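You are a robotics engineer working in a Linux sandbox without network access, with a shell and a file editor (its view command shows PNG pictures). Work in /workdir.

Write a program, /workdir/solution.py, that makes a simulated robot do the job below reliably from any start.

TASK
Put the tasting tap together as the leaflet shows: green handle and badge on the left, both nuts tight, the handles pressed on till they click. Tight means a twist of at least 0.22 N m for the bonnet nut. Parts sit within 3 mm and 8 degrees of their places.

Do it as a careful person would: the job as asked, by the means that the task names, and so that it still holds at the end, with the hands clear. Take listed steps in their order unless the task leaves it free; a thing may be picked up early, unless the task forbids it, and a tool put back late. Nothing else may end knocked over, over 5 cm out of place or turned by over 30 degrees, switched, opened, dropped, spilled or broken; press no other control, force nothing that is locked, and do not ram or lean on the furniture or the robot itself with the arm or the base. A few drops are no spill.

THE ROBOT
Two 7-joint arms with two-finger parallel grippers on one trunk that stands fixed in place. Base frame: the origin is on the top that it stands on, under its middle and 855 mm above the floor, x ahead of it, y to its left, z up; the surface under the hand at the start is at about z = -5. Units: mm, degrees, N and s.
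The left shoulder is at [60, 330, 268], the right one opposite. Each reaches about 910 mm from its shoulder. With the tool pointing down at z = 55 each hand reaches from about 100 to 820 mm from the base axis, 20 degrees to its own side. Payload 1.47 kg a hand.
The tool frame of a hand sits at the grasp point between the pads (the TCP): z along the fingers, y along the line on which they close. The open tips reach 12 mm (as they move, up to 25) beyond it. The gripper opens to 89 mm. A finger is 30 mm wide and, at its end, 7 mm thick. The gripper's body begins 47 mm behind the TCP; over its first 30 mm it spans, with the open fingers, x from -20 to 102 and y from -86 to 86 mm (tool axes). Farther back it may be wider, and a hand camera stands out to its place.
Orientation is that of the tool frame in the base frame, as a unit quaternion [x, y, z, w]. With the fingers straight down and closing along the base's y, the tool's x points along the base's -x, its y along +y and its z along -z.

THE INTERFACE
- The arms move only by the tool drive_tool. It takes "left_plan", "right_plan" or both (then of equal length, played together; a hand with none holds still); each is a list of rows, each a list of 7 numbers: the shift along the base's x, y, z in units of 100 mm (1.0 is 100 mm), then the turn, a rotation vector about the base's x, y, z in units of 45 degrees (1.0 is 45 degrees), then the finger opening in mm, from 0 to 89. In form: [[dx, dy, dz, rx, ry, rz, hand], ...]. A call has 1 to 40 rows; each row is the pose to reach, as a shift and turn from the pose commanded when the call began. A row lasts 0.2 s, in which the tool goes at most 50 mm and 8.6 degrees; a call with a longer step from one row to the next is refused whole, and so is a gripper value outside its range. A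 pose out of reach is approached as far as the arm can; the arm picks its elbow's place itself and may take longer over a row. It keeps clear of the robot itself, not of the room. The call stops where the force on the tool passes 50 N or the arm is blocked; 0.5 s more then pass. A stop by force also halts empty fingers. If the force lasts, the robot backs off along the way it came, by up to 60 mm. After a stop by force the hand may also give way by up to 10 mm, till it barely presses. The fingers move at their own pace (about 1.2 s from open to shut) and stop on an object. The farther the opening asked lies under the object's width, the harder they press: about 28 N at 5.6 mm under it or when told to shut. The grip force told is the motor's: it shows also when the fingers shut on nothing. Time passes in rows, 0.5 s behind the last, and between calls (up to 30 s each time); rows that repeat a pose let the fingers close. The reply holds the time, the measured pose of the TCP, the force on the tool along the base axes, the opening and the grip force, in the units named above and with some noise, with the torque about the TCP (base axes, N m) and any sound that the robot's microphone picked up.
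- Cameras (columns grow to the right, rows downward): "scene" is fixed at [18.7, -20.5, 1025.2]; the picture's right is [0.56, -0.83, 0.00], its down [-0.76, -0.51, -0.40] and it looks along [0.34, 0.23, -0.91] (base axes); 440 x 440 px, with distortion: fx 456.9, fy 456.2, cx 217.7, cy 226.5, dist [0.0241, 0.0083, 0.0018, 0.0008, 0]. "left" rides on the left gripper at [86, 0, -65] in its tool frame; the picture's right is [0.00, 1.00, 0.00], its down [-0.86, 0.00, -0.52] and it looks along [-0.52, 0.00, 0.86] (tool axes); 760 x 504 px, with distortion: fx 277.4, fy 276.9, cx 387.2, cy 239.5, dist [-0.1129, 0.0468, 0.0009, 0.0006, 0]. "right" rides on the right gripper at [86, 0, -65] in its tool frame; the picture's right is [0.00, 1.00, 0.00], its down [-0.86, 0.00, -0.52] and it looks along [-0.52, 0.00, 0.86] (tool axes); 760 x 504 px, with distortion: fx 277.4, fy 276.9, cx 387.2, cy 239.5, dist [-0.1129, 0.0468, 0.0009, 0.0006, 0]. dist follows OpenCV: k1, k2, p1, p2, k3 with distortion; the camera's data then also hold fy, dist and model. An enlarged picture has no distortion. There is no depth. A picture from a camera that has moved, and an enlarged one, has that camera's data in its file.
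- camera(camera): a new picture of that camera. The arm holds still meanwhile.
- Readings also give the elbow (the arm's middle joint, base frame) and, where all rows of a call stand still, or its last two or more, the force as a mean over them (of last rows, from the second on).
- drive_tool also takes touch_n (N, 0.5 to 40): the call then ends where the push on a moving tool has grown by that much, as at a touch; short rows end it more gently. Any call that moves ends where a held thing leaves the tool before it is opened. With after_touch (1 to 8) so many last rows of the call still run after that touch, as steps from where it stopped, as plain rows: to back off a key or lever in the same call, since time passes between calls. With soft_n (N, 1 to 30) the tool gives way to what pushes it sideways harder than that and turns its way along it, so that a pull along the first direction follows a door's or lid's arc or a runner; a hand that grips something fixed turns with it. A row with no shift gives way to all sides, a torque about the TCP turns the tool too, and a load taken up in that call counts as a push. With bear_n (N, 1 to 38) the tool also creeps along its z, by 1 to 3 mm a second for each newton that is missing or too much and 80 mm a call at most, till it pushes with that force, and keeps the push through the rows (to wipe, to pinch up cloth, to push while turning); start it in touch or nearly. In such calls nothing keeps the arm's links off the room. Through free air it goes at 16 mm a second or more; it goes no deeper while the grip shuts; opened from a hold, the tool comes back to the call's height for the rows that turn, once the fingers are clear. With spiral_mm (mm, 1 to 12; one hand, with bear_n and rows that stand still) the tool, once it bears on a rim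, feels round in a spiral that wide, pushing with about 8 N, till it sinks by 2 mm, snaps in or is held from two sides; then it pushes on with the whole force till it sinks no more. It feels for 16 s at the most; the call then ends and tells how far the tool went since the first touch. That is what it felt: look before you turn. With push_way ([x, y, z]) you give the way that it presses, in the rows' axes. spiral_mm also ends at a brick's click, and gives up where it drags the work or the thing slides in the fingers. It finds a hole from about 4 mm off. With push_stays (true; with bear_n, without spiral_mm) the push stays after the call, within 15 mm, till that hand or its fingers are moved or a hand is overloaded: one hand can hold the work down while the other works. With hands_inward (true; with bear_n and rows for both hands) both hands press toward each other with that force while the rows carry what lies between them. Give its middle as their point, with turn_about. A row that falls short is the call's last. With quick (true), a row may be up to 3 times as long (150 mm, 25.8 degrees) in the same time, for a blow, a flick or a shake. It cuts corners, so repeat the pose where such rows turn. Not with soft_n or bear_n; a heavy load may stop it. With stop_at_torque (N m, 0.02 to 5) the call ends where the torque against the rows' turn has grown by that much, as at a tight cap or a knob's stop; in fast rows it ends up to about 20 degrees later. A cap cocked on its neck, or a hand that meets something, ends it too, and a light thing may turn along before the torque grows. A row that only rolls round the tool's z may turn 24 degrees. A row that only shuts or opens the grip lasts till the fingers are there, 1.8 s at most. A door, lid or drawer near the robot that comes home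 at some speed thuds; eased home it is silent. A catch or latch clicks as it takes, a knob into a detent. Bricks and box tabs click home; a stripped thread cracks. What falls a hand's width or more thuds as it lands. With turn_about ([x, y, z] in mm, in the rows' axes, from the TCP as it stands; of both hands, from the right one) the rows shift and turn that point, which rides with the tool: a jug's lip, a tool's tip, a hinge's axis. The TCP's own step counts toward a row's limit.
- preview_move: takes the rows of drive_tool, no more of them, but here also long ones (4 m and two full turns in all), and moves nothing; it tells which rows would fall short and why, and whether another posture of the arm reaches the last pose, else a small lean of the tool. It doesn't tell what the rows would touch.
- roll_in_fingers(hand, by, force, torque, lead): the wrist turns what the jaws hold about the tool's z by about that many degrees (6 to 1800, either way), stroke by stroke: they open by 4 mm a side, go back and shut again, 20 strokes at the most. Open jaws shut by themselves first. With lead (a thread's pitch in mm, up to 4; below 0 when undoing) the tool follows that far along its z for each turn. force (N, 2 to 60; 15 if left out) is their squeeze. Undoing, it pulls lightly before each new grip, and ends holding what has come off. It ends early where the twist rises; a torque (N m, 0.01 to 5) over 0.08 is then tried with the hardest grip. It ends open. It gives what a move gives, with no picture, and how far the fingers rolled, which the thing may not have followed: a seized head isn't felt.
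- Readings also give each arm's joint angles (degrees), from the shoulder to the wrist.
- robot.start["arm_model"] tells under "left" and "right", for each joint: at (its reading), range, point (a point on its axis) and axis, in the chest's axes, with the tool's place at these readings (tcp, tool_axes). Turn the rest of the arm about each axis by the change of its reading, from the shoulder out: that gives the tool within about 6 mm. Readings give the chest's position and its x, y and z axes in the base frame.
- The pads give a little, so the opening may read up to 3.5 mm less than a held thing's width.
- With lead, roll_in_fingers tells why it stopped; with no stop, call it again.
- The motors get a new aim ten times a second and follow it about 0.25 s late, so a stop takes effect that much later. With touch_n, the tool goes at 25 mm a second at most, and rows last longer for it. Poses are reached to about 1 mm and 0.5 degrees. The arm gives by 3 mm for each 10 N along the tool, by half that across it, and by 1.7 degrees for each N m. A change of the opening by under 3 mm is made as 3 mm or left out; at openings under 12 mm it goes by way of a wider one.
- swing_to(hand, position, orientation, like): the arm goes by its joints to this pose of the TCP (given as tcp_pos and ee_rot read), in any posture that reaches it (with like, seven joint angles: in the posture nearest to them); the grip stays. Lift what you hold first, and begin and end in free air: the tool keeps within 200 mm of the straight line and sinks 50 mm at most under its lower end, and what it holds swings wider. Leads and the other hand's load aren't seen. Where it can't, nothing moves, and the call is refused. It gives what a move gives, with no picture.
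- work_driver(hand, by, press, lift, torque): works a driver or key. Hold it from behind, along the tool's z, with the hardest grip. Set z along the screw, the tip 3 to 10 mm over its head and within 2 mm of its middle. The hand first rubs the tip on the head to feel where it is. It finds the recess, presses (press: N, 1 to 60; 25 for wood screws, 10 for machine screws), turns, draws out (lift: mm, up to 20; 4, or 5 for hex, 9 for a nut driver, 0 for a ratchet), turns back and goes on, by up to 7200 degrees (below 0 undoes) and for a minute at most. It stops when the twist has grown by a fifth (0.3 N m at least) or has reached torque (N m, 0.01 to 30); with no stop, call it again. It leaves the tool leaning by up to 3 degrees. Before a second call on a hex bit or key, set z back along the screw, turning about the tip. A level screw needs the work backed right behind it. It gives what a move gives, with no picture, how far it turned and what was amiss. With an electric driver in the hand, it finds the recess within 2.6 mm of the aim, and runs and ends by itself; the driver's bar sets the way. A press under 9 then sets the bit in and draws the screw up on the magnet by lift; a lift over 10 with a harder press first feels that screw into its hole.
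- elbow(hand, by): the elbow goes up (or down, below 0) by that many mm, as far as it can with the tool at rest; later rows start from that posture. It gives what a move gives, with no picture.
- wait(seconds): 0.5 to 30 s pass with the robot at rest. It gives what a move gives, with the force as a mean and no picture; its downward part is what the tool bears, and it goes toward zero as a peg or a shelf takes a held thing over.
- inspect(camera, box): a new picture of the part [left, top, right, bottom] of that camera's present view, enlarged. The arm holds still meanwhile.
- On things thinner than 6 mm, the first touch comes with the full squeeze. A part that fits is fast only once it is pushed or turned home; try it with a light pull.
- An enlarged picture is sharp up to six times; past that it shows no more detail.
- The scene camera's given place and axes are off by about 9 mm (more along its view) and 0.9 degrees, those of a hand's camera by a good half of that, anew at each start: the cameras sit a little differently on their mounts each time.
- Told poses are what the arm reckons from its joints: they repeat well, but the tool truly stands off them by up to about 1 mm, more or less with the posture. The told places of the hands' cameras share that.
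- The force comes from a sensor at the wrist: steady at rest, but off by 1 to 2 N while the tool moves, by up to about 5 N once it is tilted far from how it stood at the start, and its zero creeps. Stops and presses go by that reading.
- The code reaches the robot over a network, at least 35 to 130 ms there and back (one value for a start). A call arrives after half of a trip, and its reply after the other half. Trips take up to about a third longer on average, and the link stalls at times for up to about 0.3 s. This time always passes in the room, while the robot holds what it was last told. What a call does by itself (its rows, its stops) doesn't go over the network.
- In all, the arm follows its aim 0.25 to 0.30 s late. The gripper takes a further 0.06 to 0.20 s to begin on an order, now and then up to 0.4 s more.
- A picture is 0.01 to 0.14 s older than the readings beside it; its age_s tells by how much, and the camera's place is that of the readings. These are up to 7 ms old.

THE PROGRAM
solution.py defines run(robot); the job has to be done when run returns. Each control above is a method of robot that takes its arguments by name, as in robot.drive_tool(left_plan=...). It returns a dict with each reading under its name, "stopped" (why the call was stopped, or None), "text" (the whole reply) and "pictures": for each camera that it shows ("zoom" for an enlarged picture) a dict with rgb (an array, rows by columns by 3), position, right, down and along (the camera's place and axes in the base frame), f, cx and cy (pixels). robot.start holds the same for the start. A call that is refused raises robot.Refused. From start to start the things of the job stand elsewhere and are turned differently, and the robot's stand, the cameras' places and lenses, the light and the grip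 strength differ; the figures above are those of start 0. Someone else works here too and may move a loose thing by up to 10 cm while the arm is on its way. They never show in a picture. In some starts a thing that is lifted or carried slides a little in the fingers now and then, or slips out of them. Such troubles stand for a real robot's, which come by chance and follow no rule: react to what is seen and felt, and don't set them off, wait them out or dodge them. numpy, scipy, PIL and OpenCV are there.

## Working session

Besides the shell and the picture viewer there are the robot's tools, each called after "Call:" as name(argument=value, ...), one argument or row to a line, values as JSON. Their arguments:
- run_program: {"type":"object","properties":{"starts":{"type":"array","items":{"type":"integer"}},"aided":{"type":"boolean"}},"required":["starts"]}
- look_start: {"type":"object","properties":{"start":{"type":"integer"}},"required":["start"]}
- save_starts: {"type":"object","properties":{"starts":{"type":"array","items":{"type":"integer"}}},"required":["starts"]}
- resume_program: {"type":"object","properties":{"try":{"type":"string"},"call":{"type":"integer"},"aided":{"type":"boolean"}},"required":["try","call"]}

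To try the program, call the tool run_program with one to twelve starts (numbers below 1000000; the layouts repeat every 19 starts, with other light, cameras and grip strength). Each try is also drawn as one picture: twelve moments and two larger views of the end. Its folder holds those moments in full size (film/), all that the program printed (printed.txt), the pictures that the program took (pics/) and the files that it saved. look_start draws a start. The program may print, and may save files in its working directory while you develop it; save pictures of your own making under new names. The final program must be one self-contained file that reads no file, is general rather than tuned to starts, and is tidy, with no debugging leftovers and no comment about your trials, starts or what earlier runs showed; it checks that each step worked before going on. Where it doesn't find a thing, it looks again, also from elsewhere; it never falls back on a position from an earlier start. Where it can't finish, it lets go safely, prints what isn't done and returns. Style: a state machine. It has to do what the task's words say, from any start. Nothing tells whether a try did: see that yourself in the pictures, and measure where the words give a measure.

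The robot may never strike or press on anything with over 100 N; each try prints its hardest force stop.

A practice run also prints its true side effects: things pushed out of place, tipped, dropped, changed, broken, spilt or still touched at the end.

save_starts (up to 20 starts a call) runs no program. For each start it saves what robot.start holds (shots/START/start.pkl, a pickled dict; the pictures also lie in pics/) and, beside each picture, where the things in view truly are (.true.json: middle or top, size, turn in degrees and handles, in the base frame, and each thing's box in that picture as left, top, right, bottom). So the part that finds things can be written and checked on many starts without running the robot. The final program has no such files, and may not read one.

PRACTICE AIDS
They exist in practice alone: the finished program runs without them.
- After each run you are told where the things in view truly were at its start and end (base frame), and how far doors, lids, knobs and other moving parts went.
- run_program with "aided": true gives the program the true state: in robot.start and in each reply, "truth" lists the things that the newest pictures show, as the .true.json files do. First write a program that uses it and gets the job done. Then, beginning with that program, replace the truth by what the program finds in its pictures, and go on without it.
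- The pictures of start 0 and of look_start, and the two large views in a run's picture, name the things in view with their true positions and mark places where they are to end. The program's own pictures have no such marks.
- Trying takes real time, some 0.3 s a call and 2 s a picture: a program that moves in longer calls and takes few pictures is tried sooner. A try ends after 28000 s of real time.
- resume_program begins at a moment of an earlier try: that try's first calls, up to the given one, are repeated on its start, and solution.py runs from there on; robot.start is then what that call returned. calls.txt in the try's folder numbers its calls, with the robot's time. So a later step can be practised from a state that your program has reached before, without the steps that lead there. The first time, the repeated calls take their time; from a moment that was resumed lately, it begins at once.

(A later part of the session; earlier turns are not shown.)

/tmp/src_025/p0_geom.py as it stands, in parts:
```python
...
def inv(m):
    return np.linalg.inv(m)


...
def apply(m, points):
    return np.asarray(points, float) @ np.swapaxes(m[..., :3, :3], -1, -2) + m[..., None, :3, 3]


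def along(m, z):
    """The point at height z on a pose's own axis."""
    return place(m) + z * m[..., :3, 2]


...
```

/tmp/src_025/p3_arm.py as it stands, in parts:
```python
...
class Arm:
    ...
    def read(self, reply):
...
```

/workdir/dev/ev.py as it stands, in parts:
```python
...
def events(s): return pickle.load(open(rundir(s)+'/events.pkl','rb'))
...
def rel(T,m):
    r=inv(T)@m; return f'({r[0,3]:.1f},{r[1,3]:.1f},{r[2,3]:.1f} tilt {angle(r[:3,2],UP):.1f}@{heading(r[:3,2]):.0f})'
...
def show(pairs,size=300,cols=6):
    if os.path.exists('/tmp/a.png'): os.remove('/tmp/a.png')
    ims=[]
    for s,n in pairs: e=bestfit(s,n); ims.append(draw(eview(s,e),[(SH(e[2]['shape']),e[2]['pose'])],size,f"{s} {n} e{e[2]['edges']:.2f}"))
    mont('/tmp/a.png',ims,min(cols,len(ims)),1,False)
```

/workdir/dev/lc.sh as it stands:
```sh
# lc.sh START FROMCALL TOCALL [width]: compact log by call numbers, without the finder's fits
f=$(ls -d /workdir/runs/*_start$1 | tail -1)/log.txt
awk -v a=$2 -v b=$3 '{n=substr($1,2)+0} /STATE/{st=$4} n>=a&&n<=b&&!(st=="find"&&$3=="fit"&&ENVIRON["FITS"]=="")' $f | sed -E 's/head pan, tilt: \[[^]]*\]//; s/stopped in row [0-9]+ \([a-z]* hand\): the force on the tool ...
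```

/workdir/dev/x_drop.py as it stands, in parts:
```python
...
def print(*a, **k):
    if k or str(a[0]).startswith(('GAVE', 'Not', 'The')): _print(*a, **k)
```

View /tmp/a.png

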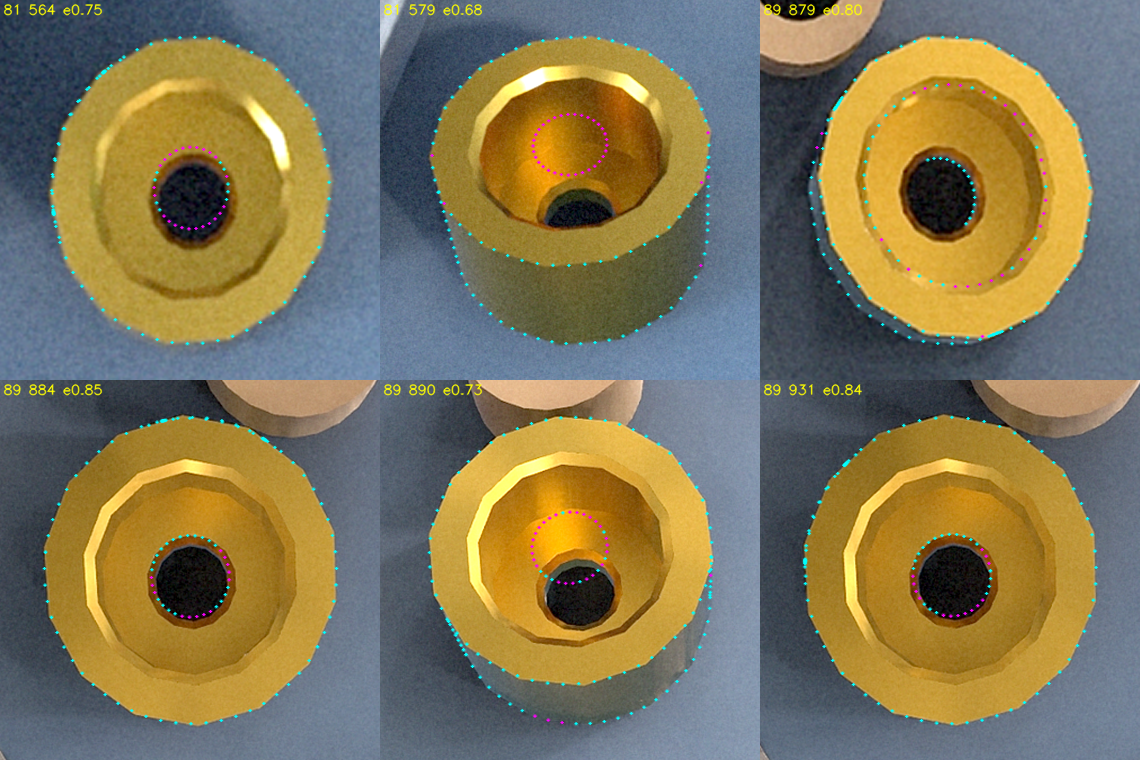

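```bash
cd /workdir && cat src/p0_geom.py src/p2_vision.py
```

```text
"""Assembles the tasting tap: drip grid, levers, seal rings, bonnet nuts, badges, handles.

Parts are found by their colour and measured by fitting their outlines to enlarged pictures of the
hand cameras. Grasps and arm postures are chosen with a model of the arms and of the work place.
Poses are 4 x 4 matrices in the base frame; units are mm, degrees and newtons.
"""
from dataclasses import dataclass, field, replace
from enum import Enum, auto
from functools import cached_property
from itertools import pairwise, product
from operator import itemgetter

import cv2
import numpy as np
from scipy.optimize import least_squares
from scipy.spatial.transform import Rotation

# ---------------------------------------------------------------- geometry

EYE = np.eye(4)
UP = np.array([0.0, 0.0, 1.0])


def twist(v):
    """Pose(s) from a shift and a rotation vector."""
    v = np.asarray(v, float)
    m = np.tile(EYE, v.shape[:-1] + (1, 1))
    turns = Rotation.from_rotvec(v[..., 3:].reshape(-1, 3), degrees=True)
    m[..., :3, :3] = turns.as_matrix().reshape(v.shape[:-1] + (3, 3))
    m[..., :3, 3] = v[..., :3]
    return m


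def shift(x=0.0, y=0.0, z=0.0):
    return twist([x, y, z, 0, 0, 0])


def turn(x=0.0, y=0.0, z=0.0):
    return twist([0, 0, 0, x, y, z])


def inv(m):
    return np.linalg.inv(m)


def place(m):
    return m[..., :3, 3]


def apply(m, points):
    return np.asarray(points, float) @ np.swapaxes(m[..., :3, :3], -1, -2) + m[..., None, :3, 3]


def along(m, z):
    """The point at height z on a pose's own axis."""
    return place(m) + z * m[..., :3, 2]


def unit(v):
    return v / np.maximum(np.linalg.norm(v, axis=-1, keepdims=True), 1e-9)


def wrap(degrees):
    return (degrees + 180) % 360 - 180


def heading(v):
    return np.degrees(np.arctan2(v[..., 1], v[..., 0]))


def angle(a, b):
    return np.degrees(np.arccos(np.clip(np.sum(a * b, -1), -1, 1)))


def step_between(a, b):
    """Shift and rotation vector, in the base's axes, that lead from pose a to pose b."""
    return np.r_[place(b) - place(a), Rotation.from_matrix(b[:3, :3] @ a[:3, :3].T).as_rotvec(degrees=True)]


def stepped(m, step):
    out = turn(*step[3:]) @ m
    out[:3, 3] = place(m) + step[:3]
    return out


def spread(a, b, spacing, least=2):
    """Evenly spaced points from a to b."""
    return np.linspace(a, b, max(least, int(np.linalg.norm(np.subtract(b, a)) / spacing) + 2))


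def hoops(*circles, count=8):
    """Points on circles round the z axis, given as (radius, z)."""
    a = np.arange(count) * 2 * np.pi / count
    return np.concatenate([np.c_[r * np.cos(a), r * np.sin(a), np.full(count, z)] for r, z in circles])


class Lathe:
    """A turned body: its outline as (radius, z) pairs, its sharp rims and the radius of its bore."""

    def __init__(self, outline, rims, bore=0.0, at=EYE):
        self.outline, self.rims, self.bore, self.at = np.array(outline, float), rims, bore, at

    def edges(self, eye):
        """Points on the rims and on the silhouette seen from eye, and the edges' directions there."""
        eye = apply(inv(self.at), [eye])[0]
        points, ways = [], []
        for r, z in self.rims:
            a = np.linspace(0, 2 * np.pi, int(24 + 2 * r), endpoint=False)
            points.append(np.c_[r * np.cos(a), r * np.sin(a), np.full_like(a, z)])
            ways.append(np.c_[-np.sin(a), np.cos(a), 0 * a])
        for (r0, z0), (r1, z1) in pairwise(self.outline):
            cos = (r0 + (r1 - r0) / (z1 - z0) * (eye[2] - z0)) / max(np.hypot(*eye[:2]), 1e-6)
            for side in (-1, 1) if abs(cos) < 0.95 else ():
                a = np.arctan2(eye[1], eye[0]) + side * np.arccos(cos)
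                ends = np.array([[r * np.cos(a), r * np.sin(a), z] for r, z in ((r0, z0), (r1, z1))])
                points.append(spread(*ends, 2.5, 10 if z1 - z0 > 5 else 4)[1:-1])
                ways.append(np.tile(unit(ends[1] - ends[0]), (len(points[-1]), 1)))
        return apply(self.at, np.concatenate(points)), np.concatenate(ways) @ self.at[:3, :3].T

    def hides(self, points, eye):
        points, eye = apply(inv(self.at), points), apply(inv(self.at), [eye])
        p = points[:, None] + unit(eye - points)[:, None] * np.geomspace(0.4, 90, 30)[:, None]
        r = np.hypot(p[..., 0], p[..., 1])
        outer = np.interp(p[..., 2], self.outline[:, 1], self.outline[:, 0], left=0, right=0)
        return ((r < outer - 0.1) & (r > self.bore - 0.1)).any(1)

    def dots(self, spacing):
        return apply(self.at, hoops(*np.concatenate([spread(a, b, spacing) for a, b in pairwise(self.outline)]), count=16))


class Block:
    """A box between two corners."""
    DENSITY = 6, 8      # spacing and least number of the points on an edge

    def __init__(self, low, high):
        self.low, self.high = np.minimum(low, high).astype(float), np.maximum(low, high).astype(float)

    def sides(self):
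        corners = list(product(*zip(self.low, self.high)))
        return sorted({(a, b) for a in corners for b in corners if a < b and sum(np.not_equal(a, b)) == 1})

    @cached_property
    def wire(self):
        rows = [spread(a, b, *self.DENSITY)[1:-1] for a, b in self.sides()]
        return np.concatenate(rows), np.concatenate([np.tile(unit(r[1] - r[0]), (len(r), 1)) for r in rows])

    def edges(self, eye):
        return self.wire

    def hides(self, points, eye):
        way = unit(eye - points) + 1e-9
        a, b = (self.low - points) / way, (self.high - points) / way
        return np.maximum(a, b).min(1) > np.maximum(np.minimum(a, b).max(1), 0) + 0.2

    def dots(self, spacing):
        return np.unique(np.concatenate([spread(a, b, spacing) for a, b in self.sides()]), axis=0)


class Slat(Block):
    """A flat box, of which only the face towards the eye shows clear edges."""
    DENSITY = 11, 5

    def edges(self, eye):
        points, ways = self.wire
        near = points[:, 2] == np.clip(eye[2], self.low[2], self.high[2])
        return points[near], ways[near]


def fingertip(width):
    """How far the finger tips reach beyond the TCP at an opening."""
    return np.sqrt(55 ** 2 - ((width - 18) / 2) ** 2) - 30


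def fingers(width):
    """Pads, finger backs and knuckles in the tool frame."""
    tip, y = fingertip(width), width / 2
    knuckle = np.interp(width, [0, 30, 89], [55, 70, 86])
    return [Block((-x, side * y0, z0), (x, side * y1, z1)) for side in (-1, 1) for x, y0, y1, z0, z1 in (
        (15, y, y + 7, tip - 10, tip), (15, y, y + 14, tip - 42, tip - 10),
        (18, y + 6, y + 30, tip - 60, tip - 36), (18, y + 20, knuckle, -85, tip - 55))]


PALM = Block((-20, -53, -165), (26, 53, -47))
HAND = [PALM, Block((-59, -22, -130), (-20, 22, -86)), Block((76, -15, -106), (114, 15, -66)), Block((26, -8, -140), (80, 8, -98))]
HAND_BALLS = np.array([(0, 0, -10, 60), (0, 0, -75, 90), (0, 0, -135, 65), (90, 0, -90, 35)], float)


# ---------------------------------------------------------------- vision

GREYS = ("white", "black", "steel")
PLAINNESS = ("red", "brass", "green", *GREYS)
CLEAR = 0.62    # a fit's score that leaves no doubt


def ramp(x, low, high):
    return np.clip((x - low) / (high - low), 0, 1)


def tint(rgb, colour):
    """How much each pixel looks like the named colour, from 0 to 1."""
    log = np.log(cv2.GaussianBlur(rgb, (0, 0), 0.8) + 4)
    red, blue = log[..., 0] - log[..., 1], log[..., 2] - log[..., 1]
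    board = ramp(blue - red, 0.3, 0.4) * ramp(blue, 0.05, 0.12)
    if colour == "blue":
        return board
    if colour == "red":
        return ramp(red, 0.45, 0.6) * ramp(blue, -0.6, -0.45)
    if colour == "brass":
        return ramp(blue, -0.55, -0.7) * ramp(red, -0.1, 0.02) * ramp(red, 0.55, 0.45)
    if colour == "green":
        return ramp(red, -0.25, -0.4) * ramp(blue, -0.1, -0.2)
    grey = ramp(np.hypot(red, blue), 0.3, 0.2)
    lightness = log[..., 1] - np.median(log[..., 1][board > 0.5] if board.mean() > 0.05 else log[..., 1] - 0.6)
    if colour == "white":
        return grey * ramp(lightness, 0.3, 0.6)
    if colour == "black":
        return grey * ramp(lightness, 0.5, 0.25)
    return grey


class View:
    """A picture, the pose of its camera and the hand that took it."""

    def __init__(self, picture, mount=EYE, tool=None, width=0.0):
        self.picture, self.tool, self.width = picture, tool, width
        self.rgb = np.asarray(picture["rgb"], np.float32)
        self.size = np.array(self.rgb.shape[1::-1])
        self.told = EYE.copy()
        self.told[:3] = np.transpose([picture[k] for k in ("right", "down", "along", "position")])
        self.pose = self.told @ mount
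        self.eye = place(self.pose)

    def project(self, points):
        pic = self.picture
        p = (np.asarray(points, float) - self.eye) @ self.pose[:3, :3]
        x, y = (np.clip(p[..., i] / np.maximum(p[..., 2], 1), -3, 3) for i in (0, 1))
        if pic.get("dist") is not None:
            k1, k2, p1, p2 = pic["dist"][:4]
            r = x * x + y * y
            g = 1 + k1 * r + k2 * r * r
            x, y = x * g + 2 * p1 * x * y + p2 * (r + 2 * x * x), y * g + p1 * (r + 2 * y * y) + 2 * p2 * x * y
        return np.stack([pic["cx"] + pic["f"] * x, pic["cy"] + pic.get("fy", pic["f"]) * y], -1)

    def shows(self, points):
        """Which points lie in the picture and not behind the hand."""
        uv = self.project(points)
        seen = ((uv > 2) & (uv < self.size - 3)).all(-1)
        if self.tool is not None:
            points, eye = apply(inv(self.tool), points), apply(inv(self.tool), [self.eye])
            for block in fingers(self.width - 1) + [PALM]:
                seen &= ~block.hides(points, eye)
        return seen

    def sample(self, image, uv):
        uv = uv.astype(np.float32)
        return cv2.remap(image, uv[..., 0], uv[..., 1], cv2.INTER_LINEAR, borderMode=cv2.BORDER_REPLICATE)

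    def from_above(self, frame, low, high, z, pitch=1.0):
        """The picture laid on a level plane of frame: colours, what is seen, and the plane's points."""
        x, y = np.meshgrid(np.arange(low[0], high[0], pitch), np.arange(low[1], high[1], pitch))
        points = apply(frame, np.c_[x.ravel(), y.ravel(), np.full(x.size, z)])
        seen = self.shows(points).reshape(x.shape)
        points = points.reshape(x.shape + (3,))
        return self.sample(self.rgb, self.project(points)), seen, points


@dataclass
class Fit:
    pose: np.ndarray
    edges: float        # share of the outline that the picture bears out
    colour: float       # share of the core that has the right colour
    stray: float        # distance from the guess, in sigmas
    points: int = 1     # how much of the outline is in view
    cover: float = 0.0  # share of the picture's right colour that lies within the outline

    @property
    def score(self):
        return self.edges - 0.3 * (1 - self.colour) ** 2 - 0.008 * self.stray ** 2

    @property
    def good(self):
        return self.score > 0.45 and (self.colour > 0.35 or self.edges > 0.75)


class Fitter:
    """Fits a shape to a view. The shape may move from a guess by sigma, along and about the axes of pivot."""

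    def __init__(self, view, shape, guess, sigma, pivot=None):
        self.view, self.shape, self.sigma = view, shape, np.array(sigma, float)
        self.pivot = shift(*along(guess, shape.middle)) if pivot is None else pivot
        self.rest = inv(self.pivot) @ guess
        self.scale = view.picture["f"] / np.linalg.norm(along(guess, shape.middle) - view.eye)
        self.grain = shape.grain * max(4, self.scale)
        self.small = cv2.resize(view.rgb, None, fx=1 / self.grain, fy=1 / self.grain, interpolation=cv2.INTER_AREA)
        self.tint = tint(self.small, shape.colour)
        self.smooth = np.sqrt(cv2.GaussianBlur(view.rgb, (0, 0), 0.45 * self.grain) + 4)
        self.noise = 0.08 + 2.5 * np.median(np.linalg.norm(self.smooth[::4, 2:] - self.smooth[::4, :-2], axis=2))

    def pose(self, x):
        return self.pivot @ twist(x * self.sigma) @ self.rest

    def pixels(self, x, points):
        return self.view.project(apply(self.pose(x), points))

    def outline(self, x):
        """The shape's visible edge points, their pixels, their normals and how x moves them along those."""
        pose = self.pose(x)
        eye = apply(inv(pose), [self.view.eye])[0]
        points, ways = map(np.concatenate, zip(*(body.edges(eye) for body in self.shape.bodies)))
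        seen = self.view.shows(apply(pose, points))
        for body in self.shape.bodies:
            seen &= ~body.hides(points, eye)
        points, ways = points[seen], ways[seen]
        uv = self.pixels(x, points)
        normals = unit(self.pixels(x, points + 0.1 * ways) - uv)[:, ::-1] * [1, -1]
        slopes = ((self.pixels(x + 0.01 * np.eye(6), points) - uv) * normals).sum(-1).T / 0.01
        return points, uv, normals, slopes

    def edge_maps(self):
        """Strength of the picture's edges in eight directions."""
        image = np.sqrt(cv2.GaussianBlur(self.small, (0, 0), 0.6) + 4)
        gx, gy = cv2.Sobel(image, -1, 1, 0), cv2.Sobel(image, -1, 0, 1)
        xx, xy, yy = (gx * gx).sum(2), (gx * gy).sum(2), (gy * gy).sum(2)
        size = np.sqrt(xx + yy) + 1e-6
        ridge = np.maximum(size - 0.8 * cv2.GaussianBlur(size, (0, 0), 2.5), 0)
        strength = ridge ** 2 / (ridge ** 2 + (2 * np.median(size) + 0.3) ** 2)
        return [(strength * ((xx * c * c + 2 * xy * c * s + yy * s * s) / size ** 2) ** 4).astype(np.float32)
                for c, s in ((np.cos(a), np.sin(a)) for a in np.arange(8) * np.pi / 8)]

    def cells(self, x, points):
        uv = np.clip((self.pixels(x, points) + 0.5) / self.grain, 0, np.subtract(self.tint.shape[::-1], 1)).astype(int)
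        return uv[..., 1], uv[..., 0]

    def search(self, rng):
        """Coarse to fine random search for the pose whose edges and colour agree best with the picture."""
        maps, core = self.edge_maps(), self.shape.core
        core = core[self.view.shows(apply(self.pose(np.zeros(6)), core))]
        best, tries = np.zeros(6), rng.normal(size=(3000, 6)) * rng.uniform(0.3, 1.6, (3000, 1))
        for blur in (5, 3, 2, 1, 1):
            points, _, normals, slopes = self.outline(best)
            if len(points) < 20:
                break
            soft = np.array([cv2.GaussianBlur(cv2.dilate(m, np.ones((blur | 1,) * 2)), (0, 0), 0.7 * blur) for m in maps])
            some = rng.permutation(len(points))[:160]
            directions = np.rint(heading(normals[some]) / 22.5).astype(int) % 8
            score = soft[(directions, *self.cells(tries, points[some]))].mean(1) - 0.004 * (tries ** 2).sum(1)
            score += 0.25 * self.tint[self.cells(tries, core)].sum(1) / max(len(core), 1)
            parents = tries[np.argsort(-score)[:50]]
            best = parents[0]
            stiffness = slopes.T @ slopes / (len(points) * (0.35 * blur * self.grain) ** 2) + 4 * np.eye(6)
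            jitter = rng.multivariate_normal(np.zeros(6), inv(stiffness), 1000)
            tries = np.r_[parents, np.repeat(parents, 20, 0) + jitter]
        return best

    def nearest_edges(self, uv, normals, reach):
        """Offsets along the normals to the picture's edges, and how clear these are."""
        t = np.arange(-int(reach) - 2, int(reach) + 3)
        lines = uv[:, None] + normals[:, None] * t[:, None]
        across = normals[:, None, ::-1] * [1, -1] * self.grain
        profile = sum(self.view.sample(self.smooth, lines + k * across) for k in (-1, 0, 1)) / 3
        slope = np.linalg.norm(profile[:, 2:] - profile[:, :-2], axis=2)
        left, mid, right = slope[:, :-2], slope[:, 1:-1], slope[:, 2:]
        clear = mid ** 2 / (mid ** 2 + self.noise ** 2) * (mid >= left) * (mid >= right)
        pick = np.arange(len(uv)), (clear * mid ** 0.3 * np.exp(-(t[2:-2] / reach) ** 2)).argmax(1)
        fine = 0.5 * (left - right) / np.minimum(left - 2 * mid + right, -1e-6)
        return t[2:-2][pick[1]] + np.clip(fine[pick], -1, 1), clear[pick]

    def fit(self, tries=1):
        rng = np.random.default_rng(0)
        return max((self.refine(self.search(rng)) for _ in range(tries)), key=lambda fit: fit.score)

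    def refine(self, x):
        """Draws the outline onto the nearest edges."""
        for reach in (3, 2.5, 2, 2, 2, 2):
            points, uv, normals, slopes = self.outline(x)
            if len(points) < 20:
                return Fit(self.pose(x), 0.0, 0.0, 0.0)
            offsets, clear = self.nearest_edges(uv, normals, reach * self.grain)
            agree = clear / (1 + (offsets / self.grain) ** 4)
            weighted = slopes.T * agree / (0.8 * self.grain) ** 2
            x = x + np.linalg.solve(weighted @ slopes + np.eye(6), weighted @ offsets - x)
        core = self.shape.core[self.view.shows(apply(self.pose(x), self.shape.core))]
        hull = cv2.convexHull(np.stack(self.cells(x, self.shape.extent)[::-1], -1).astype(np.int32))
        return Fit(self.pose(x), agree.mean(), self.tint[self.cells(x, core)].sum() / max(len(core), 1), np.linalg.norm(x), len(points),
                   (cv2.fillConvexPoly(0 * self.tint, hull, 1) * self.tint).sum() / (self.tint.sum() + 1))
```

```bash
cd /workdir && cat dev/rb.py; cat dev/sub.py; sh dev/lc.sh 89 934 960 130 | grep -v "cpu\|BADGE\|HANDLE" | head; sh dev/lc.sh 86 300 380 130 | grep -v "drive\|cpu\|BADGE\|HANDLE\|RING\|swing" | head -30
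```

```text
# recognise benchmark: python dev/rb.py make | run [filter] | rep
import os,sys; os.environ['OMP_NUM_THREADS']='1'
exec(open('/workdir/dev/ev.py').read()); cv2.setNumThreads(1)
import time,collections
KIND={'GRID':('drip grid',15),'LEVER':('tap lever',37.5),'RING':('seal ring',3),'NUT':('bonnet nut',10),'BADGE':('tap badge',32),'HANDLE':('tap handle',42)}
def make(pat):
    C=[]
    for r in sorted(glob.glob(pat)):
        E=pickle.load(open(r+'/events.pkl','rb')); T={}; by=collections.defaultdict(list); seen=set()
        for e in E:
            if e[0]=='truth' and e[2]: T[e[1]]=e[2]
            if e[0]=='fit' and e[2]['state'] in('find','grasp'): by[e[1]].append(e)
        for n,es in by.items():
            d=es[0][2]; kind,z=KIND[d['shape'].split('_')[0]]; sh=SH(d['shape'])
            k=max((k for k in T if k<=n),default=None)
            if k is None: continue
            tr=[x for x in T[k] if x['name']==kind]
            G=[]
            for i,e in enumerate(es):
                sg=tuple(e[2]['sigma'])
                if i and (sg[3]==12 if '/023' in r else not e[2].get('first',True)): break
                g=e[2]['guess']; t=angle(g[:3,2],UP); flat=any(abs(t-angle(x[0][:3,2],UP))<(.5 if d['state']=='find' else 5) for x in sh.rests)
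                if not any(np.allclose(g,h) for h,_ in G): G.append((g,'H' if sg[2]<.4 else 'R' if flat else 'A'))
            key=(d['shape'],d['state'],*np.rint(place(d['tool'])/15),*np.rint(along(G[0][0],sh.middle)/25),*np.rint(np.ravel(sorted(x['centre'] for x in tr))/10))
            if key in seen: continue
            seen.add(key); C.append(dict(run=r,n=n,e=es[0],G=G,truth=tr,z=z))
    return C
class StubArm:
    def __init__(s,c): s.c=c; s.tower=c['e'][2]['tower']
    def zoom(s,*a): return eview(s.c['run'],s.c['e'])
def one(c):
    d=c['e'][2]; sh=SH(d['shape']); t=time.process_time()
    cu=Closeup(StubArm(c),[Part(sh,g,dict(H=IN_HOLDER,R=RESTING,A=ANYHOW)[k]) for g,k in c['G']]); p=cu.part(); eye=cu.view.eye
    there=[x for x in c['truth'] if min(np.linalg.norm(np.cross(np.array(x['centre'])-eye,unit(along(g,c['z'])-eye))) for g,_ in c['G'])<10+sh.size/4]
    o=dict(run=c['run'][-11:],n=c['n'],shape=d['shape'],state=d['state'],there=bool(there),cpu=time.process_time()-t,score=0,kinds=''.join(k for _,k in c['G']),pose=None)
    if p:
        x=min(c['truth'],key=lambda x:np.linalg.norm(x['centre']-along(p.pose,c['z'])),default=None)
        o.update(score=p.score,pose=p.pose,kind={IN_HOLDER:'H',RESTING:'R',ANYHOW:'A'}[p.sigma],err=np.linalg.norm(x['centre']-along(p.pose,c['z'])) if x else 999,ttilt=x['tilt'] if x else -1,tilt=angle(p.pose[:3,2],UP))
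    return o
def showc(keys,size=270,cols=6):
    C={(c['run'][-11:],c['n']):c for c in pickle.load(open('/tmp/rb_cases.pkl','rb'))}; O={(o['run'],o['n']):o for o in pickle.load(open('/tmp/rb_out.pkl','rb'))}; ims=[]
    for k in keys:
        r,s,n=k.split(':'); k=(f'0{r}_start{s}',int(n)); c,o=C[k],O[k]
        ims.append(draw(eview(c['run'],c['e']),[(SH(o['shape']),c['G'][0][0] if o['pose'] is None else o['pose'])],size,f"{s} {n} s{o['score']:.2f}"))
    mont('/tmp/a.png',ims,min(cols,len(ims)),1,False)
def rep():
    O=pickle.load(open('/tmp/rb_out.pkl','rb')); key=lambda o:f"{o['run'][1:3]}:{o['run'][9:]}:{o['n']}"
    for sh in sorted({o['shape'] for o in O}):
      for st in('find','grasp'):
        S=[o for o in O if o['shape']==sh and o['state']==st]; lim=8 if st=='find' else 3.5
        if not S: continue
        ok=[o for o in S if o['score'] and o['err']<lim]; off=[o for o in S if o['score'] and lim<=o['err']<30]; bad=[o for o in S if o['score'] and o['err']>=30]; miss=[o for o in S if not o['score'] and o['there']]
        print(sh,st,'n',len(S),'cpu %.1f'%np.mean([o['cpu'] for o in S]),'ok',len(ok),np.percentile([o['score'] for o in ok] or [0],[0,10,50]),'off',len(off),[f"{key(o)} {o['kind']}{o['score']:.2f} {o['err']:.0f}" for o in sorted(off,key=lambda o:-o['score'])[:3]],'false',len(bad),[f"{key(o)} {o['kind']}{o['score']:.2f}" for o in sorted(bad,key=lambda o:-o['score'])[:3]],'miss',len(miss),[key(o) for o in miss[:3]])
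if len(sys.argv)>1:
    if sys.argv[1]=='make':
        C=make(sys.argv[2]); pickle.dump(C,open('/tmp/rb_cases.pkl','wb')); print(collections.Counter((c['e'][2]['shape'],c['e'][2]['state']) for c in C))
    if sys.argv[1]=='run':
        import multiprocessing as mp
        C=[c for c in pickle.load(open('/tmp/rb_cases.pkl','rb')) if len(sys.argv)<3 or any(k in c['e'][2]['shape'] for k in sys.argv[2:])]
        with mp.get_context('fork').Pool(2) as P: O=P.map(one,C,4)
        old=[o for o in (pickle.load(open('/tmp/rb_out.pkl','rb')) if os.path.exists('/tmp/rb_out.pkl') else []) if o['shape'] not in {x['shape'] for x in O}]
        pickle.dump(old+O,open('/tmp/rb_out.pkl','wb'))
    if sys.argv[1]=='rep': rep()
    if sys.argv[1]=='show': showc(sys.argv[2:])
import glob
def path(f): return f if f.startswith('/') else glob.glob('/workdir/src/'+f+'*')[0]
def sub(f,a,b,n=1):
    f=path(f); s=open(f).read(); assert s.count(a)>=1,('missing',f,a); assert n==0 or s.count(a)==n,('count',s.count(a),a); open(f,'w').write(s.replace(a,b))
def between(f,a,b,new):
    f=path(f); s=open(f).read(); i=s.index(a); j=s.index(b,i); open(f,'w').write(s[:i]+new+s[j:])
[934] swing l (-40.4,59.4,299.6 t0.2@143 x@-0) w 54.0 dq 3 
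[935] swing l (-38.0,298.5,459.9 t13.4@-100 x@-59) w 54.0 dq 0 
[936] drive l (-37.9,298.0,99.8 t13.4@-100 x@-58) w 54.0 
[936] grasp right bonnet nut
[938] seen NUT (-28.6,306.6,20.1 t179.7@72 x@180) A s0.56
[938] finish right bonnet nut
[938] GAVEUP right bonnet nut
[938] find green badge
[939] drive l (-37.5,298.4,250.2 t13.2@-100 x@-59) w 54.0 
[940] swing l (20.2,250.3,400.2 t0.3@116 x@90) w 54.0 dq 7 
[300] fit LEVER (-30.4,57.0,215.8 t0.1@-72 x@0) [-0.3 -0.2 -0.2] e0.89 c1.00 s0.89
[300] fit LEVER (-30.4,57.0,215.8 t0.1@-73 x@0) [-0.3 -0.2 -0.2] e0.89 c1.00 s0.89
[304] check left lever
[306] fit STEM (-29.4,57.8,159.7 t0.1@114 x@0) [0.6 0.3 -0.3] e0.83 c1.00 s0.83
[306] fit STEM (-29.3,57.7,159.2 t0.5@120 x@0) [0.7 0.2 -0.8] e0.84 c1.00 s0.84
[306] find right lever
[314] seen LEVER (-22.2,25.1,18.7 t90.6@-90 x@90) R s0.51
[315] seen LEVER (-22.2,82.4,18.5 t90.4@-90 x@90) R s0.52
[322] seen NUT (-105.7,-154.6,1.4 t0.4@-59 x@-1) R s0.89
[323] seen NUT (-109.6,-270.7,1.5 t0.4@-75 x@-1) R s0.84
[328] seen LEVER (-17.1,-81.2,18.8 t90.4@90 x@-90) R s0.51
[337] seen LEVER (-16.8,13.3,31.8 t102.6@93 x@-88) A s0.54
[342] seen LEVER (-272.4,232.6,-8.8 t0.4@-153 x@-0) R s0.51
[348] seen NUT (-106.3,-153.7,2.1 t0.8@-72 x@-2) R s0.86
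[349] seen NUT (-110.6,-270.2,1.4 t0.6@29 x@-1) R s0.86
[354] seen LEVER (-19.9,-7.8,18.3 t89.9@-90 x@-90) R s0.52
[355] seen LEVER (-13.2,-78.1,17.9 t80.8@-176 x@-179) A s0.47
[369] seen LEVER (-31.4,-67.3,65.8 t117.4@83 x@-93) A s0.49
[372] seen LEVER (-24.1,-88.9,35.5 t105.5@86 x@-93) A s0.46
[380] seen NUT (-107.0,-155.7,3.7 t4.3@123 x@90) A s0.88
```

```bash
cd /workdir && cat > dev/tr.py <<'E'
# truth track: python dev/tr.py START 'name'
import sys
exec(open('/workdir/dev/ev.py').read())
E=events(int(sys.argv[1])); T=[e[2]['tower'] for e in E if e[0]=='fit'][-1]; last=[]
for e in E:
    if e[0]=='truth' and e[2]:
        for x in e[2]:
            if sys.argv[2] in x['name']:
                p=apply(inv(T),[x['centre']])[0]
                if p[2]<(float(sys.argv[3]) if len(sys.argv)>3 else 70) and all(np.linalg.norm(p-q)>4 for q in last): last.append(p); print(e[1],p.round(),'tilt',round(x['tilt']))
E
python dev/tr.py 86 lever;  sh dev/lc.sh 86 1 306 130 | grep "seen LEVER\|DROP\|find " | head -30
```

```text
0 [-12. 280.  37.] tilt 0
0 [-11. 190.  37.] tilt 0
229 [ 10. 191.  37.] tilt 0
[62] find drip grid
[67] seen LEVER (-10.7,281.2,0.0 t0.1@-33 x@-0) H s0.79
[68] seen LEVER (-10.6,191.5,-0.0 t0.0@-16 x@0) H s0.67
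[79] find drip grid
[87] seen LEVER (-10.6,280.9,-0.0 t0.1@-14 x@0) H s0.81
[88] seen LEVER (-10.5,191.3,-0.0 t0.0@-34 x@-0) H s0.69
[104] DROP drip grid (44.6,200.8,70.1 t0.5@-171 x@-4)
[121] find drip grid
[128] seen LEVER (-9.6,191.3,-0.0 t0.0@-131 x@0) H s0.79
[129] seen LEVER (-9.6,281.0,0.0 t0.1@-144 x@0) H s0.58
[154] find drip grid
[162] seen LEVER (-9.8,191.2,-0.0 t0.0@-153 x@0) H s0.76
[163] seen LEVER (-9.8,281.0,0.0 t0.1@-150 x@0) H s0.59
[164] seen LEVER (-273.1,232.4,-8.9 t0.5@96 x@0) R s0.51
[196] find left lever
[203] seen LEVER (-10.7,280.9,-0.0 t0.1@-23 x@0) H s0.82
[204] seen LEVER (-10.7,191.3,-0.0 t0.1@-10 x@0) H s0.68
[211] seen LEVER (-10.8,280.5,-0.2 t0.0@12 x@0) H s0.78
[214] seen LEVER (-10.9,280.5,-0.6 t0.1@109 x@0) H s0.76
[222] DROP left lever (11.6,190.5,144.4 t0.7@162 x@-19)
[238] find left lever
[244] seen LEVER (-10.7,191.3,0.0 t0.0@-29 x@-0) H s0.69
[246] seen LEVER (-22.5,36.8,19.3 t91.4@-90 x@90) R s0.50
[247] seen LEVER (-89.1,79.1,19.6 t90.9@-1 x@179) R s0.57
[248] seen LEVER (-20.2,10.2,18.2 t89.1@90 x@90) R s0.51
[257] seen LEVER (-10.7,190.4,-0.1 t0.0@80 x@0) H s0.75
[260] seen LEVER (-10.8,190.2,-0.3 t0.1@98 x@0) H s0.71
[264] find left lever
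[271] seen LEVER (-9.5,190.9,-0.0 t0.0@157 x@0) H s0.79
[285] seen LEVER (-10.2,190.4,0.1 t0.1@164 x@0) H s0.70
```

```bash
cd /workdir && FITS=1 sh dev/lc.sh 86 307 345 130 | grep "LEVER" | awk '{print $1}' | uniq -c | tr '\n' ' '; cat > /tmp/t.py <<'E'
exec(open('/workdir/dev/ev.py').read())
E=events(86); out=[]
for e in E:
    if e[0]=='fit' and 306<e[1]<400 and e[2]['shape']=='LEVER':
        d=e[2]; g=along(inv(d['tower'])@d['guess'],50)
        if abs(g[1]-190)<40 and abs(g[0])<45: print(e[1],rel(d['tower'],d['guess']),'->',rel(d['tower'],d['pose']),round(d['edges'],2),round(d['colour'],2)); out.append(e[1])
show([(86,n) for n in dict.fromkeys(out)],380,3)
E
python /tmp/t.py
```

```text
      1 [312]       1 [313]       1 [314]       1 [315]       1 [316]       1 [317]       1 [318]       1 [319]       1 [320]       1 [328]       1 [329]       1 [335]       1 [336]       1 [337]       1 [338]       1 [339]       1 [340]       1 [341]       1 [342]       1 [343] 312 (-10.0,190.0,0.0 tilt 0.0@91) -> (-11.4,187.4,0.1 tilt 0.0@-17) 0.24 0.44
312 (-20.0,166.0,0.0 tilt 0.0@91) -> (-19.8,164.6,0.0 tilt 0.5@173) 0.09 0.86
318 (-36.0,222.0,0.0 tilt 0.0@91) -> (-34.3,223.3,-0.0 tilt 0.2@118) 0.08 0.91
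318 (-10.1,169.6,6.3 tilt 90.0@130) -> (-2.3,180.0,6.2 tilt 89.9@137) 0.19 0.88
335 (-10.0,190.0,0.0 tilt 0.0@91) -> (-6.3,191.4,-0.1 tilt 0.1@-23) 0.34 0.36
366 (-10.0,190.0,0.0 tilt 0.0@91) -> (-6.6,191.1,0.0 tilt 0.0@-42) 0.32 0.43
399 (-10.0,190.0,0.0 tilt 0.0@91) -> (-9.8,195.9,0.0 tilt 0.0@109) 0.33 0.25
399 (-24.0,162.0,0.0 tilt 0.0@91) -> (-24.2,158.2,0.1 tilt 0.2@-54) 0.07 0.88
```

View /tmp/a.png

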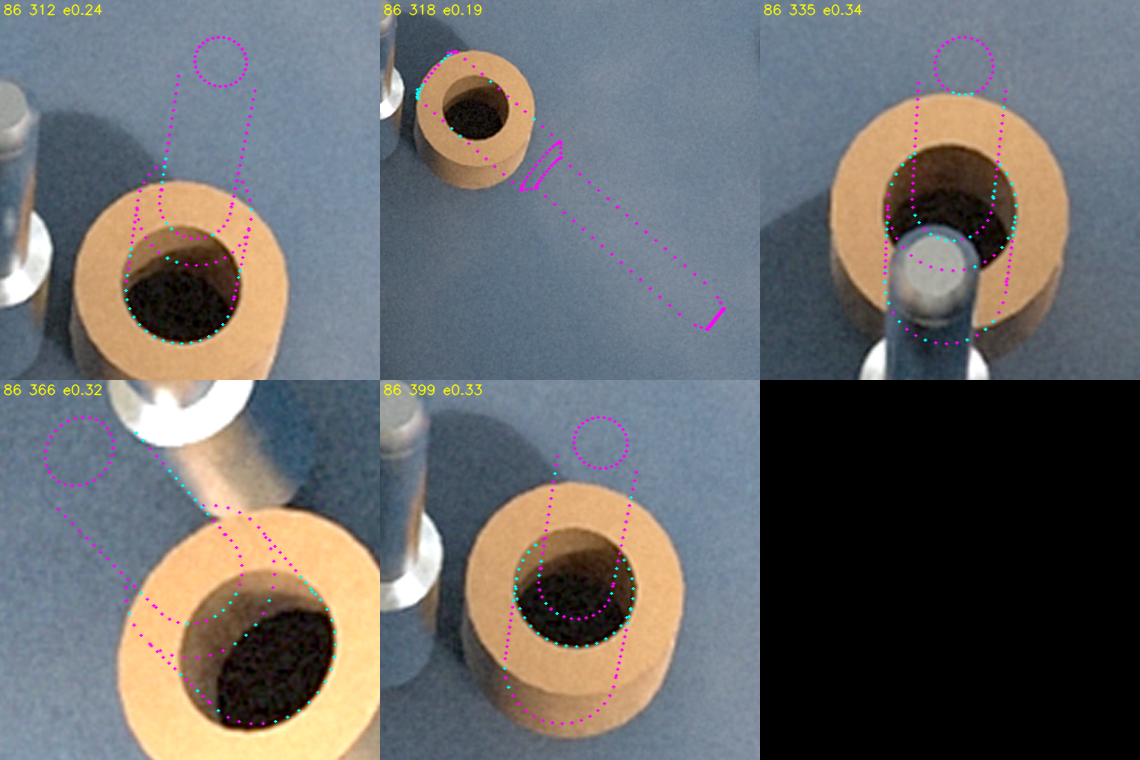

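```bash
cd /workdir && cat dev/shim.py | head -70; ls dev; cat src/p3_arm.py | sed -n '/^class Arm/,$p'
```

```text
# ================= DEV SHIM
import pickle, time, traceback
np.set_printoptions(precision=1, suppress=True, linewidth=220)
class _D: pass
D = _D(); D.n = 0; D.t = 0.0; D.events = []; D.truth = []; D.job = None; D.f = None
def log(*a):
    if D.f is None: D.f = open('log.txt', 'w')
    print(f'[{D.n} {D.t:.0f}s]', *a, file=D.f, flush=True)
def _name(sh):
    for k, v in globals().items():
        if v is sh: return k
        if k in ('HANDLES', 'BADGES'):
            for c, s in v.items():
                if s is sh: return k[:-1] + '_' + c
    return '?'
def _rel(m, arm=None):
    r = inv((arm or D.job.arm).tower) @ m
    return f'({r[0,3]:.1f},{r[1,3]:.1f},{r[2,3]:.1f} tilt {angle(r[:3,2],UP):.1f}@{heading(r[:3,2]):.0f} x@{heading(r[:3,0]):.0f})'
class _Proxy:
    def __init__(s, r): s._r = r; s.start = r.start; s.Refused = r.Refused
    def __getattr__(s, k):
        f = getattr(s._r, k)
        def g(**kw):
            try: o = f(**kw)
            except s.Refused as e:
                log('REFUSED', k, str(e)[:300]); raise
            D.n += 1; D.t = o.get('time_s', D.t)
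            for p in (o.get('pictures') or {}).values(): p['n'] = D.n; p['side'] = kw.get('camera')
            if o.get('truth') and o.get('pictures'): D.truth = o['truth']; D.events.append(('truth', D.n, o['truth']))
            if 'left_tcp_pos' in o and (k != 'wait' or o.get('heard')):
                h = kw.get('hand') or ('left' if 'left_plan' in kw else 'right'); a = D.job.arms[h]
                m = twist([*o[h + '_tcp_pos'], *Rotation.from_quat(o[h + '_ee_rot']).as_rotvec(degrees=True)])
                extra = [l for l in o['text'].split('\n') if not l.startswith(('left', 'right', 'chest', 'time', 'truth')) and l.strip()]
                opts = {x: y for x, y in kw.items() if x not in ('left_plan', 'right_plan', 'hand', 'position', 'orientation', 'like')}
                log('   ', k[:5], h[0], _rel(m @ turn(x=180), a), 'q', np.rint(o[h + '_joint angles']).astype(int), 'F', np.array(o[h + '_ft_force']), 'w', o[h + '_width'], opts or '',
                    ('dq %.0f' % np.abs(np.array(kw['like']) - o[h + '_joint angles']).max()) if 'like' in kw else '', ' | '.join(extra)[:400])
            return o
        return g
_fit = Fitter.fit
def _logged_fit(self, *a_):
    r = _fit(self, *a_); v = self.view; guess = self.pose(np.zeros(6)); a = D.job.arms.get(v.picture.get('side'), D.job.arm)
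    D.events.append(('fit', v.picture.get('n'), dict(shape=_name(self.shape), guess=guess, sigma=self.sigma, pivot=self.pivot, pose=r.pose, edges=r.edges, colour=r.colour, state=D.state, first=any(np.allclose(guess, g) for g in D.guesses),
        tool=v.tool, width=v.width, mount=inv(v.told) @ v.pose, tower=a.tower, side=a.side, cam={k: x for k, x in v.picture.items() if k != 'rgb'})))
    if D.state not in ('find', 'grasp'): log('  fit', _name(self.shape), _rel(r.pose, a), 'moved', place(inv(a.tower) @ r.pose) - place(inv(a.tower) @ guess), f'e{r.edges:.2f} c{r.colour:.2f} s{r.score:.2f}')
    return r
Fitter.fit = _logged_fit
D.guesses = []; _part = Closeup.part
def _logged_part(self):
    D.guesses = [g.pose for g in self.guesses]; p = _part(self); g = self.guesses[0]
    D.events.append(('part', self.view.picture.get('n'), p and (p.pose, p.sigma, p.score)))
    if p: log('  seen', _name(self.shape), _rel(p.pose), 'HRA'[(IN_HOLDER, RESTING, ANYHOW).index(p.sigma)], 's%.2f' % p.score)
    else: log('  fit', _name(self.shape), _rel(g.pose), 'none')
    return p
Closeup.part = _logged_part
def _wrap_state(name):
    f = getattr(Job, name)
    def g(self):
        D.state = name; c = time.process_time()
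        log('STATE', name, self.todo[0].name if self.todo else '')
        try: return f(self)
        except Exception as e:
            log('TROUBLE', name, self.todo[0].name if self.todo else '', repr(e)); raise
        finally:
            if time.process_time() - c > 4: log('  cpu %.0f' % (time.process_time() - c))
    setattr(Job, name, g)
def _save():
    D.events.append(('end', D.n, {h: dict(mount=a.mount, tower=a.tower) for h, a in D.job.arms.items()}))
    pickle.dump(D.events, open('events.pkl', 'wb'))
aid.py
ba0.py
base0.py
base1.py
dim.py
drops.py
ev.py
exp_head.py
fake.py
fakeall.sh
fl.sh
ft.py
fu.py
held.py
hg.py
k2.py
k3.py
k4.py
kin.py
kin_only.py
lc.sh
lg.sh
m0.npy
me1.py
pt.py
ptall.sh
rb.py
rc.py
room.py
sc.py
shim.py
slips.py
sub.py
tr.py
vis0.py
vt.py
x_collect.py
x_drop.py
class Arm:
    """One arm with its gripper and camera. It keeps track of the commanded pose, which the rows refer to."""

    def __init__(self, robot, side):
        self.robot, self.side = robot, side
        self.sign = 1 if side == "left" else -1
        self.chain = Chain(robot.start, side)
        self.mount, self.tower = EYE, EYE
        self.sounds = ""
        self.read(robot.start)
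        self.camera_on_tool = inv(self.tool) @ View(robot.start["pictures"][side]).told
        self.aim, self.opening = self.tool, min(self.width, 89.0)

    def read(self, reply):
        self.tool = twist([*reply[self.side + "_tcp_pos"], *Rotation.from_quat(reply[self.side + "_ee_rot"]).as_rotvec(degrees=True)])
        self.q = np.array(reply[self.side + "_joint angles"], float)
        self.force = np.array(reply[self.side + "_ft_force"], float)
        self.width = reply[self.side + "_width"]
        self.sounds += str(reply.get("heard", ""))
        self.still = False
        return reply["stopped"]

    def drive(self, steps, **options):
        rows = [[*(step[:3] / 100), *(step[3:] / 45), self.opening] for step in np.array(steps, float)]
        return self.read(self.robot.drive_tool(**{self.side + "_plan": np.array(rows).tolist()}, **options))

    def line(self, goal, stride=35.0, touch=None):
        """Goes straight to goal, at most stride mm a row. Returns why it stopped short, if it did."""
        step = step_between(self.aim, goal)
        count = int(np.clip(np.ceil(max(np.linalg.norm(step[:3]) / stride, np.linalg.norm(step[3:]) / 7)), 1, 40))
        return self.trace(np.linspace(0 * step, step, count + 1)[1:], touch)

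    def trace(self, steps, touch=None):
        """Goes through steps from the commanded pose, one a row."""
        stopped, step = self.drive(steps, **({"touch_n": touch} if touch else {})), steps[-1]
        done = (place(self.tool) - place(self.aim)) @ step[:3] / max(step[:3] @ step[:3], 1e-9) if stopped and touch else 1
        self.aim = stepped(self.aim, done * step)
        if np.linalg.norm(place(self.tool) - place(self.aim)) > 2 and (stopped or np.linalg.norm(self.force) < 6):
            self.aim = self.tool
        return stopped

    def bear(self, force, **options):
        """Presses straight down with that force."""
        self.drive(np.zeros((8, 6)), bear_n=force, push_way=[0, 0, -1], **options)
        self.aim = self.tool

    def lift(self, height, stride=25.0):
        return self.line(shift(z=height) @ self.aim, stride)

    def swing(self, q):
        goal = self.chain.forward(q[None])[0][0]
        turned = Rotation.from_matrix(goal[:3, :3])
        stopped = self.read(self.robot.swing_to(hand=self.side, position=place(goal).tolist(),
                                                orientation=turned.as_quat().tolist(), like=q.tolist()))
        self.aim = self.tool if stopped else twist([*place(goal), *turned.as_rotvec(degrees=True)])
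        return stopped

    def grip(self, opening):
        """Sets the opening and waits till the fingers stand still."""
        self.opening = opening
        for _ in range(4):
            before = self.width
            self.drive(np.zeros((2, 6)))
            if abs(self.width - opening) < 1 or abs(self.width - before) < 0.4:
                break

    def settle(self):
        """Lets the hand come to rest, as a picture is a little older than the pose told with it."""
        if not self.still:
            self.read(self.robot.wait(seconds=0.5))
            self.still = True

    def camera(self):
        self.settle()
        return View(self.robot.camera(camera=self.side)["pictures"][self.side], self.mount, self.tool, self.width)

    def lens(self):
        """The camera's present geometry, without taking a picture."""
        view = View(self.robot.start["pictures"][self.side], EYE, self.tool, self.width)
        view.pose = self.tool @ self.camera_on_tool @ self.mount
        view.eye = place(view.pose)
        return view

    def zoom(self, points, margin):
        """An enlarged picture of points and of margin mm round them."""
        self.settle()
        lens = self.lens()
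        uv = lens.project((np.asarray(points)[:, None] + margin * np.r_[lens.pose[:3, :2].T, -lens.pose[:3, :2].T]).reshape(-1, 3))
        low, high = np.clip(uv.min(0), 0, lens.size), np.clip(uv.max(0), 0, lens.size)
        half = lens.size * np.clip(((high - low) / lens.size).max(), 1 / 6, 0.98) / 2
        middle = np.clip((low + high) / 2, half, lens.size - half)
        reply = self.robot.inspect(camera=self.side, box=[int(v) for v in (*(middle - half), *(middle + half))])
        return View(reply["pictures"]["zoom"], self.mount, self.tool, self.width)

    def measure(self, shape, guess, *sigmas, pivot=None):
        """Fits a shape near a guess. Each further, wider sigma is believed only if it fits clearly better."""
        view = self.zoom(apply(guess, shape.extent), 2 * max(sigmas[-1][:3]) + 3)
        fits = [Fitter(view, shape, guess, sigma, pivot).fit(4) for sigma in sigmas]
        return fits[np.argmax([fit.score * min(fit.points / fits[0].points, 1) - 0.06 * rank for rank, fit in enumerate(fits)])]
```

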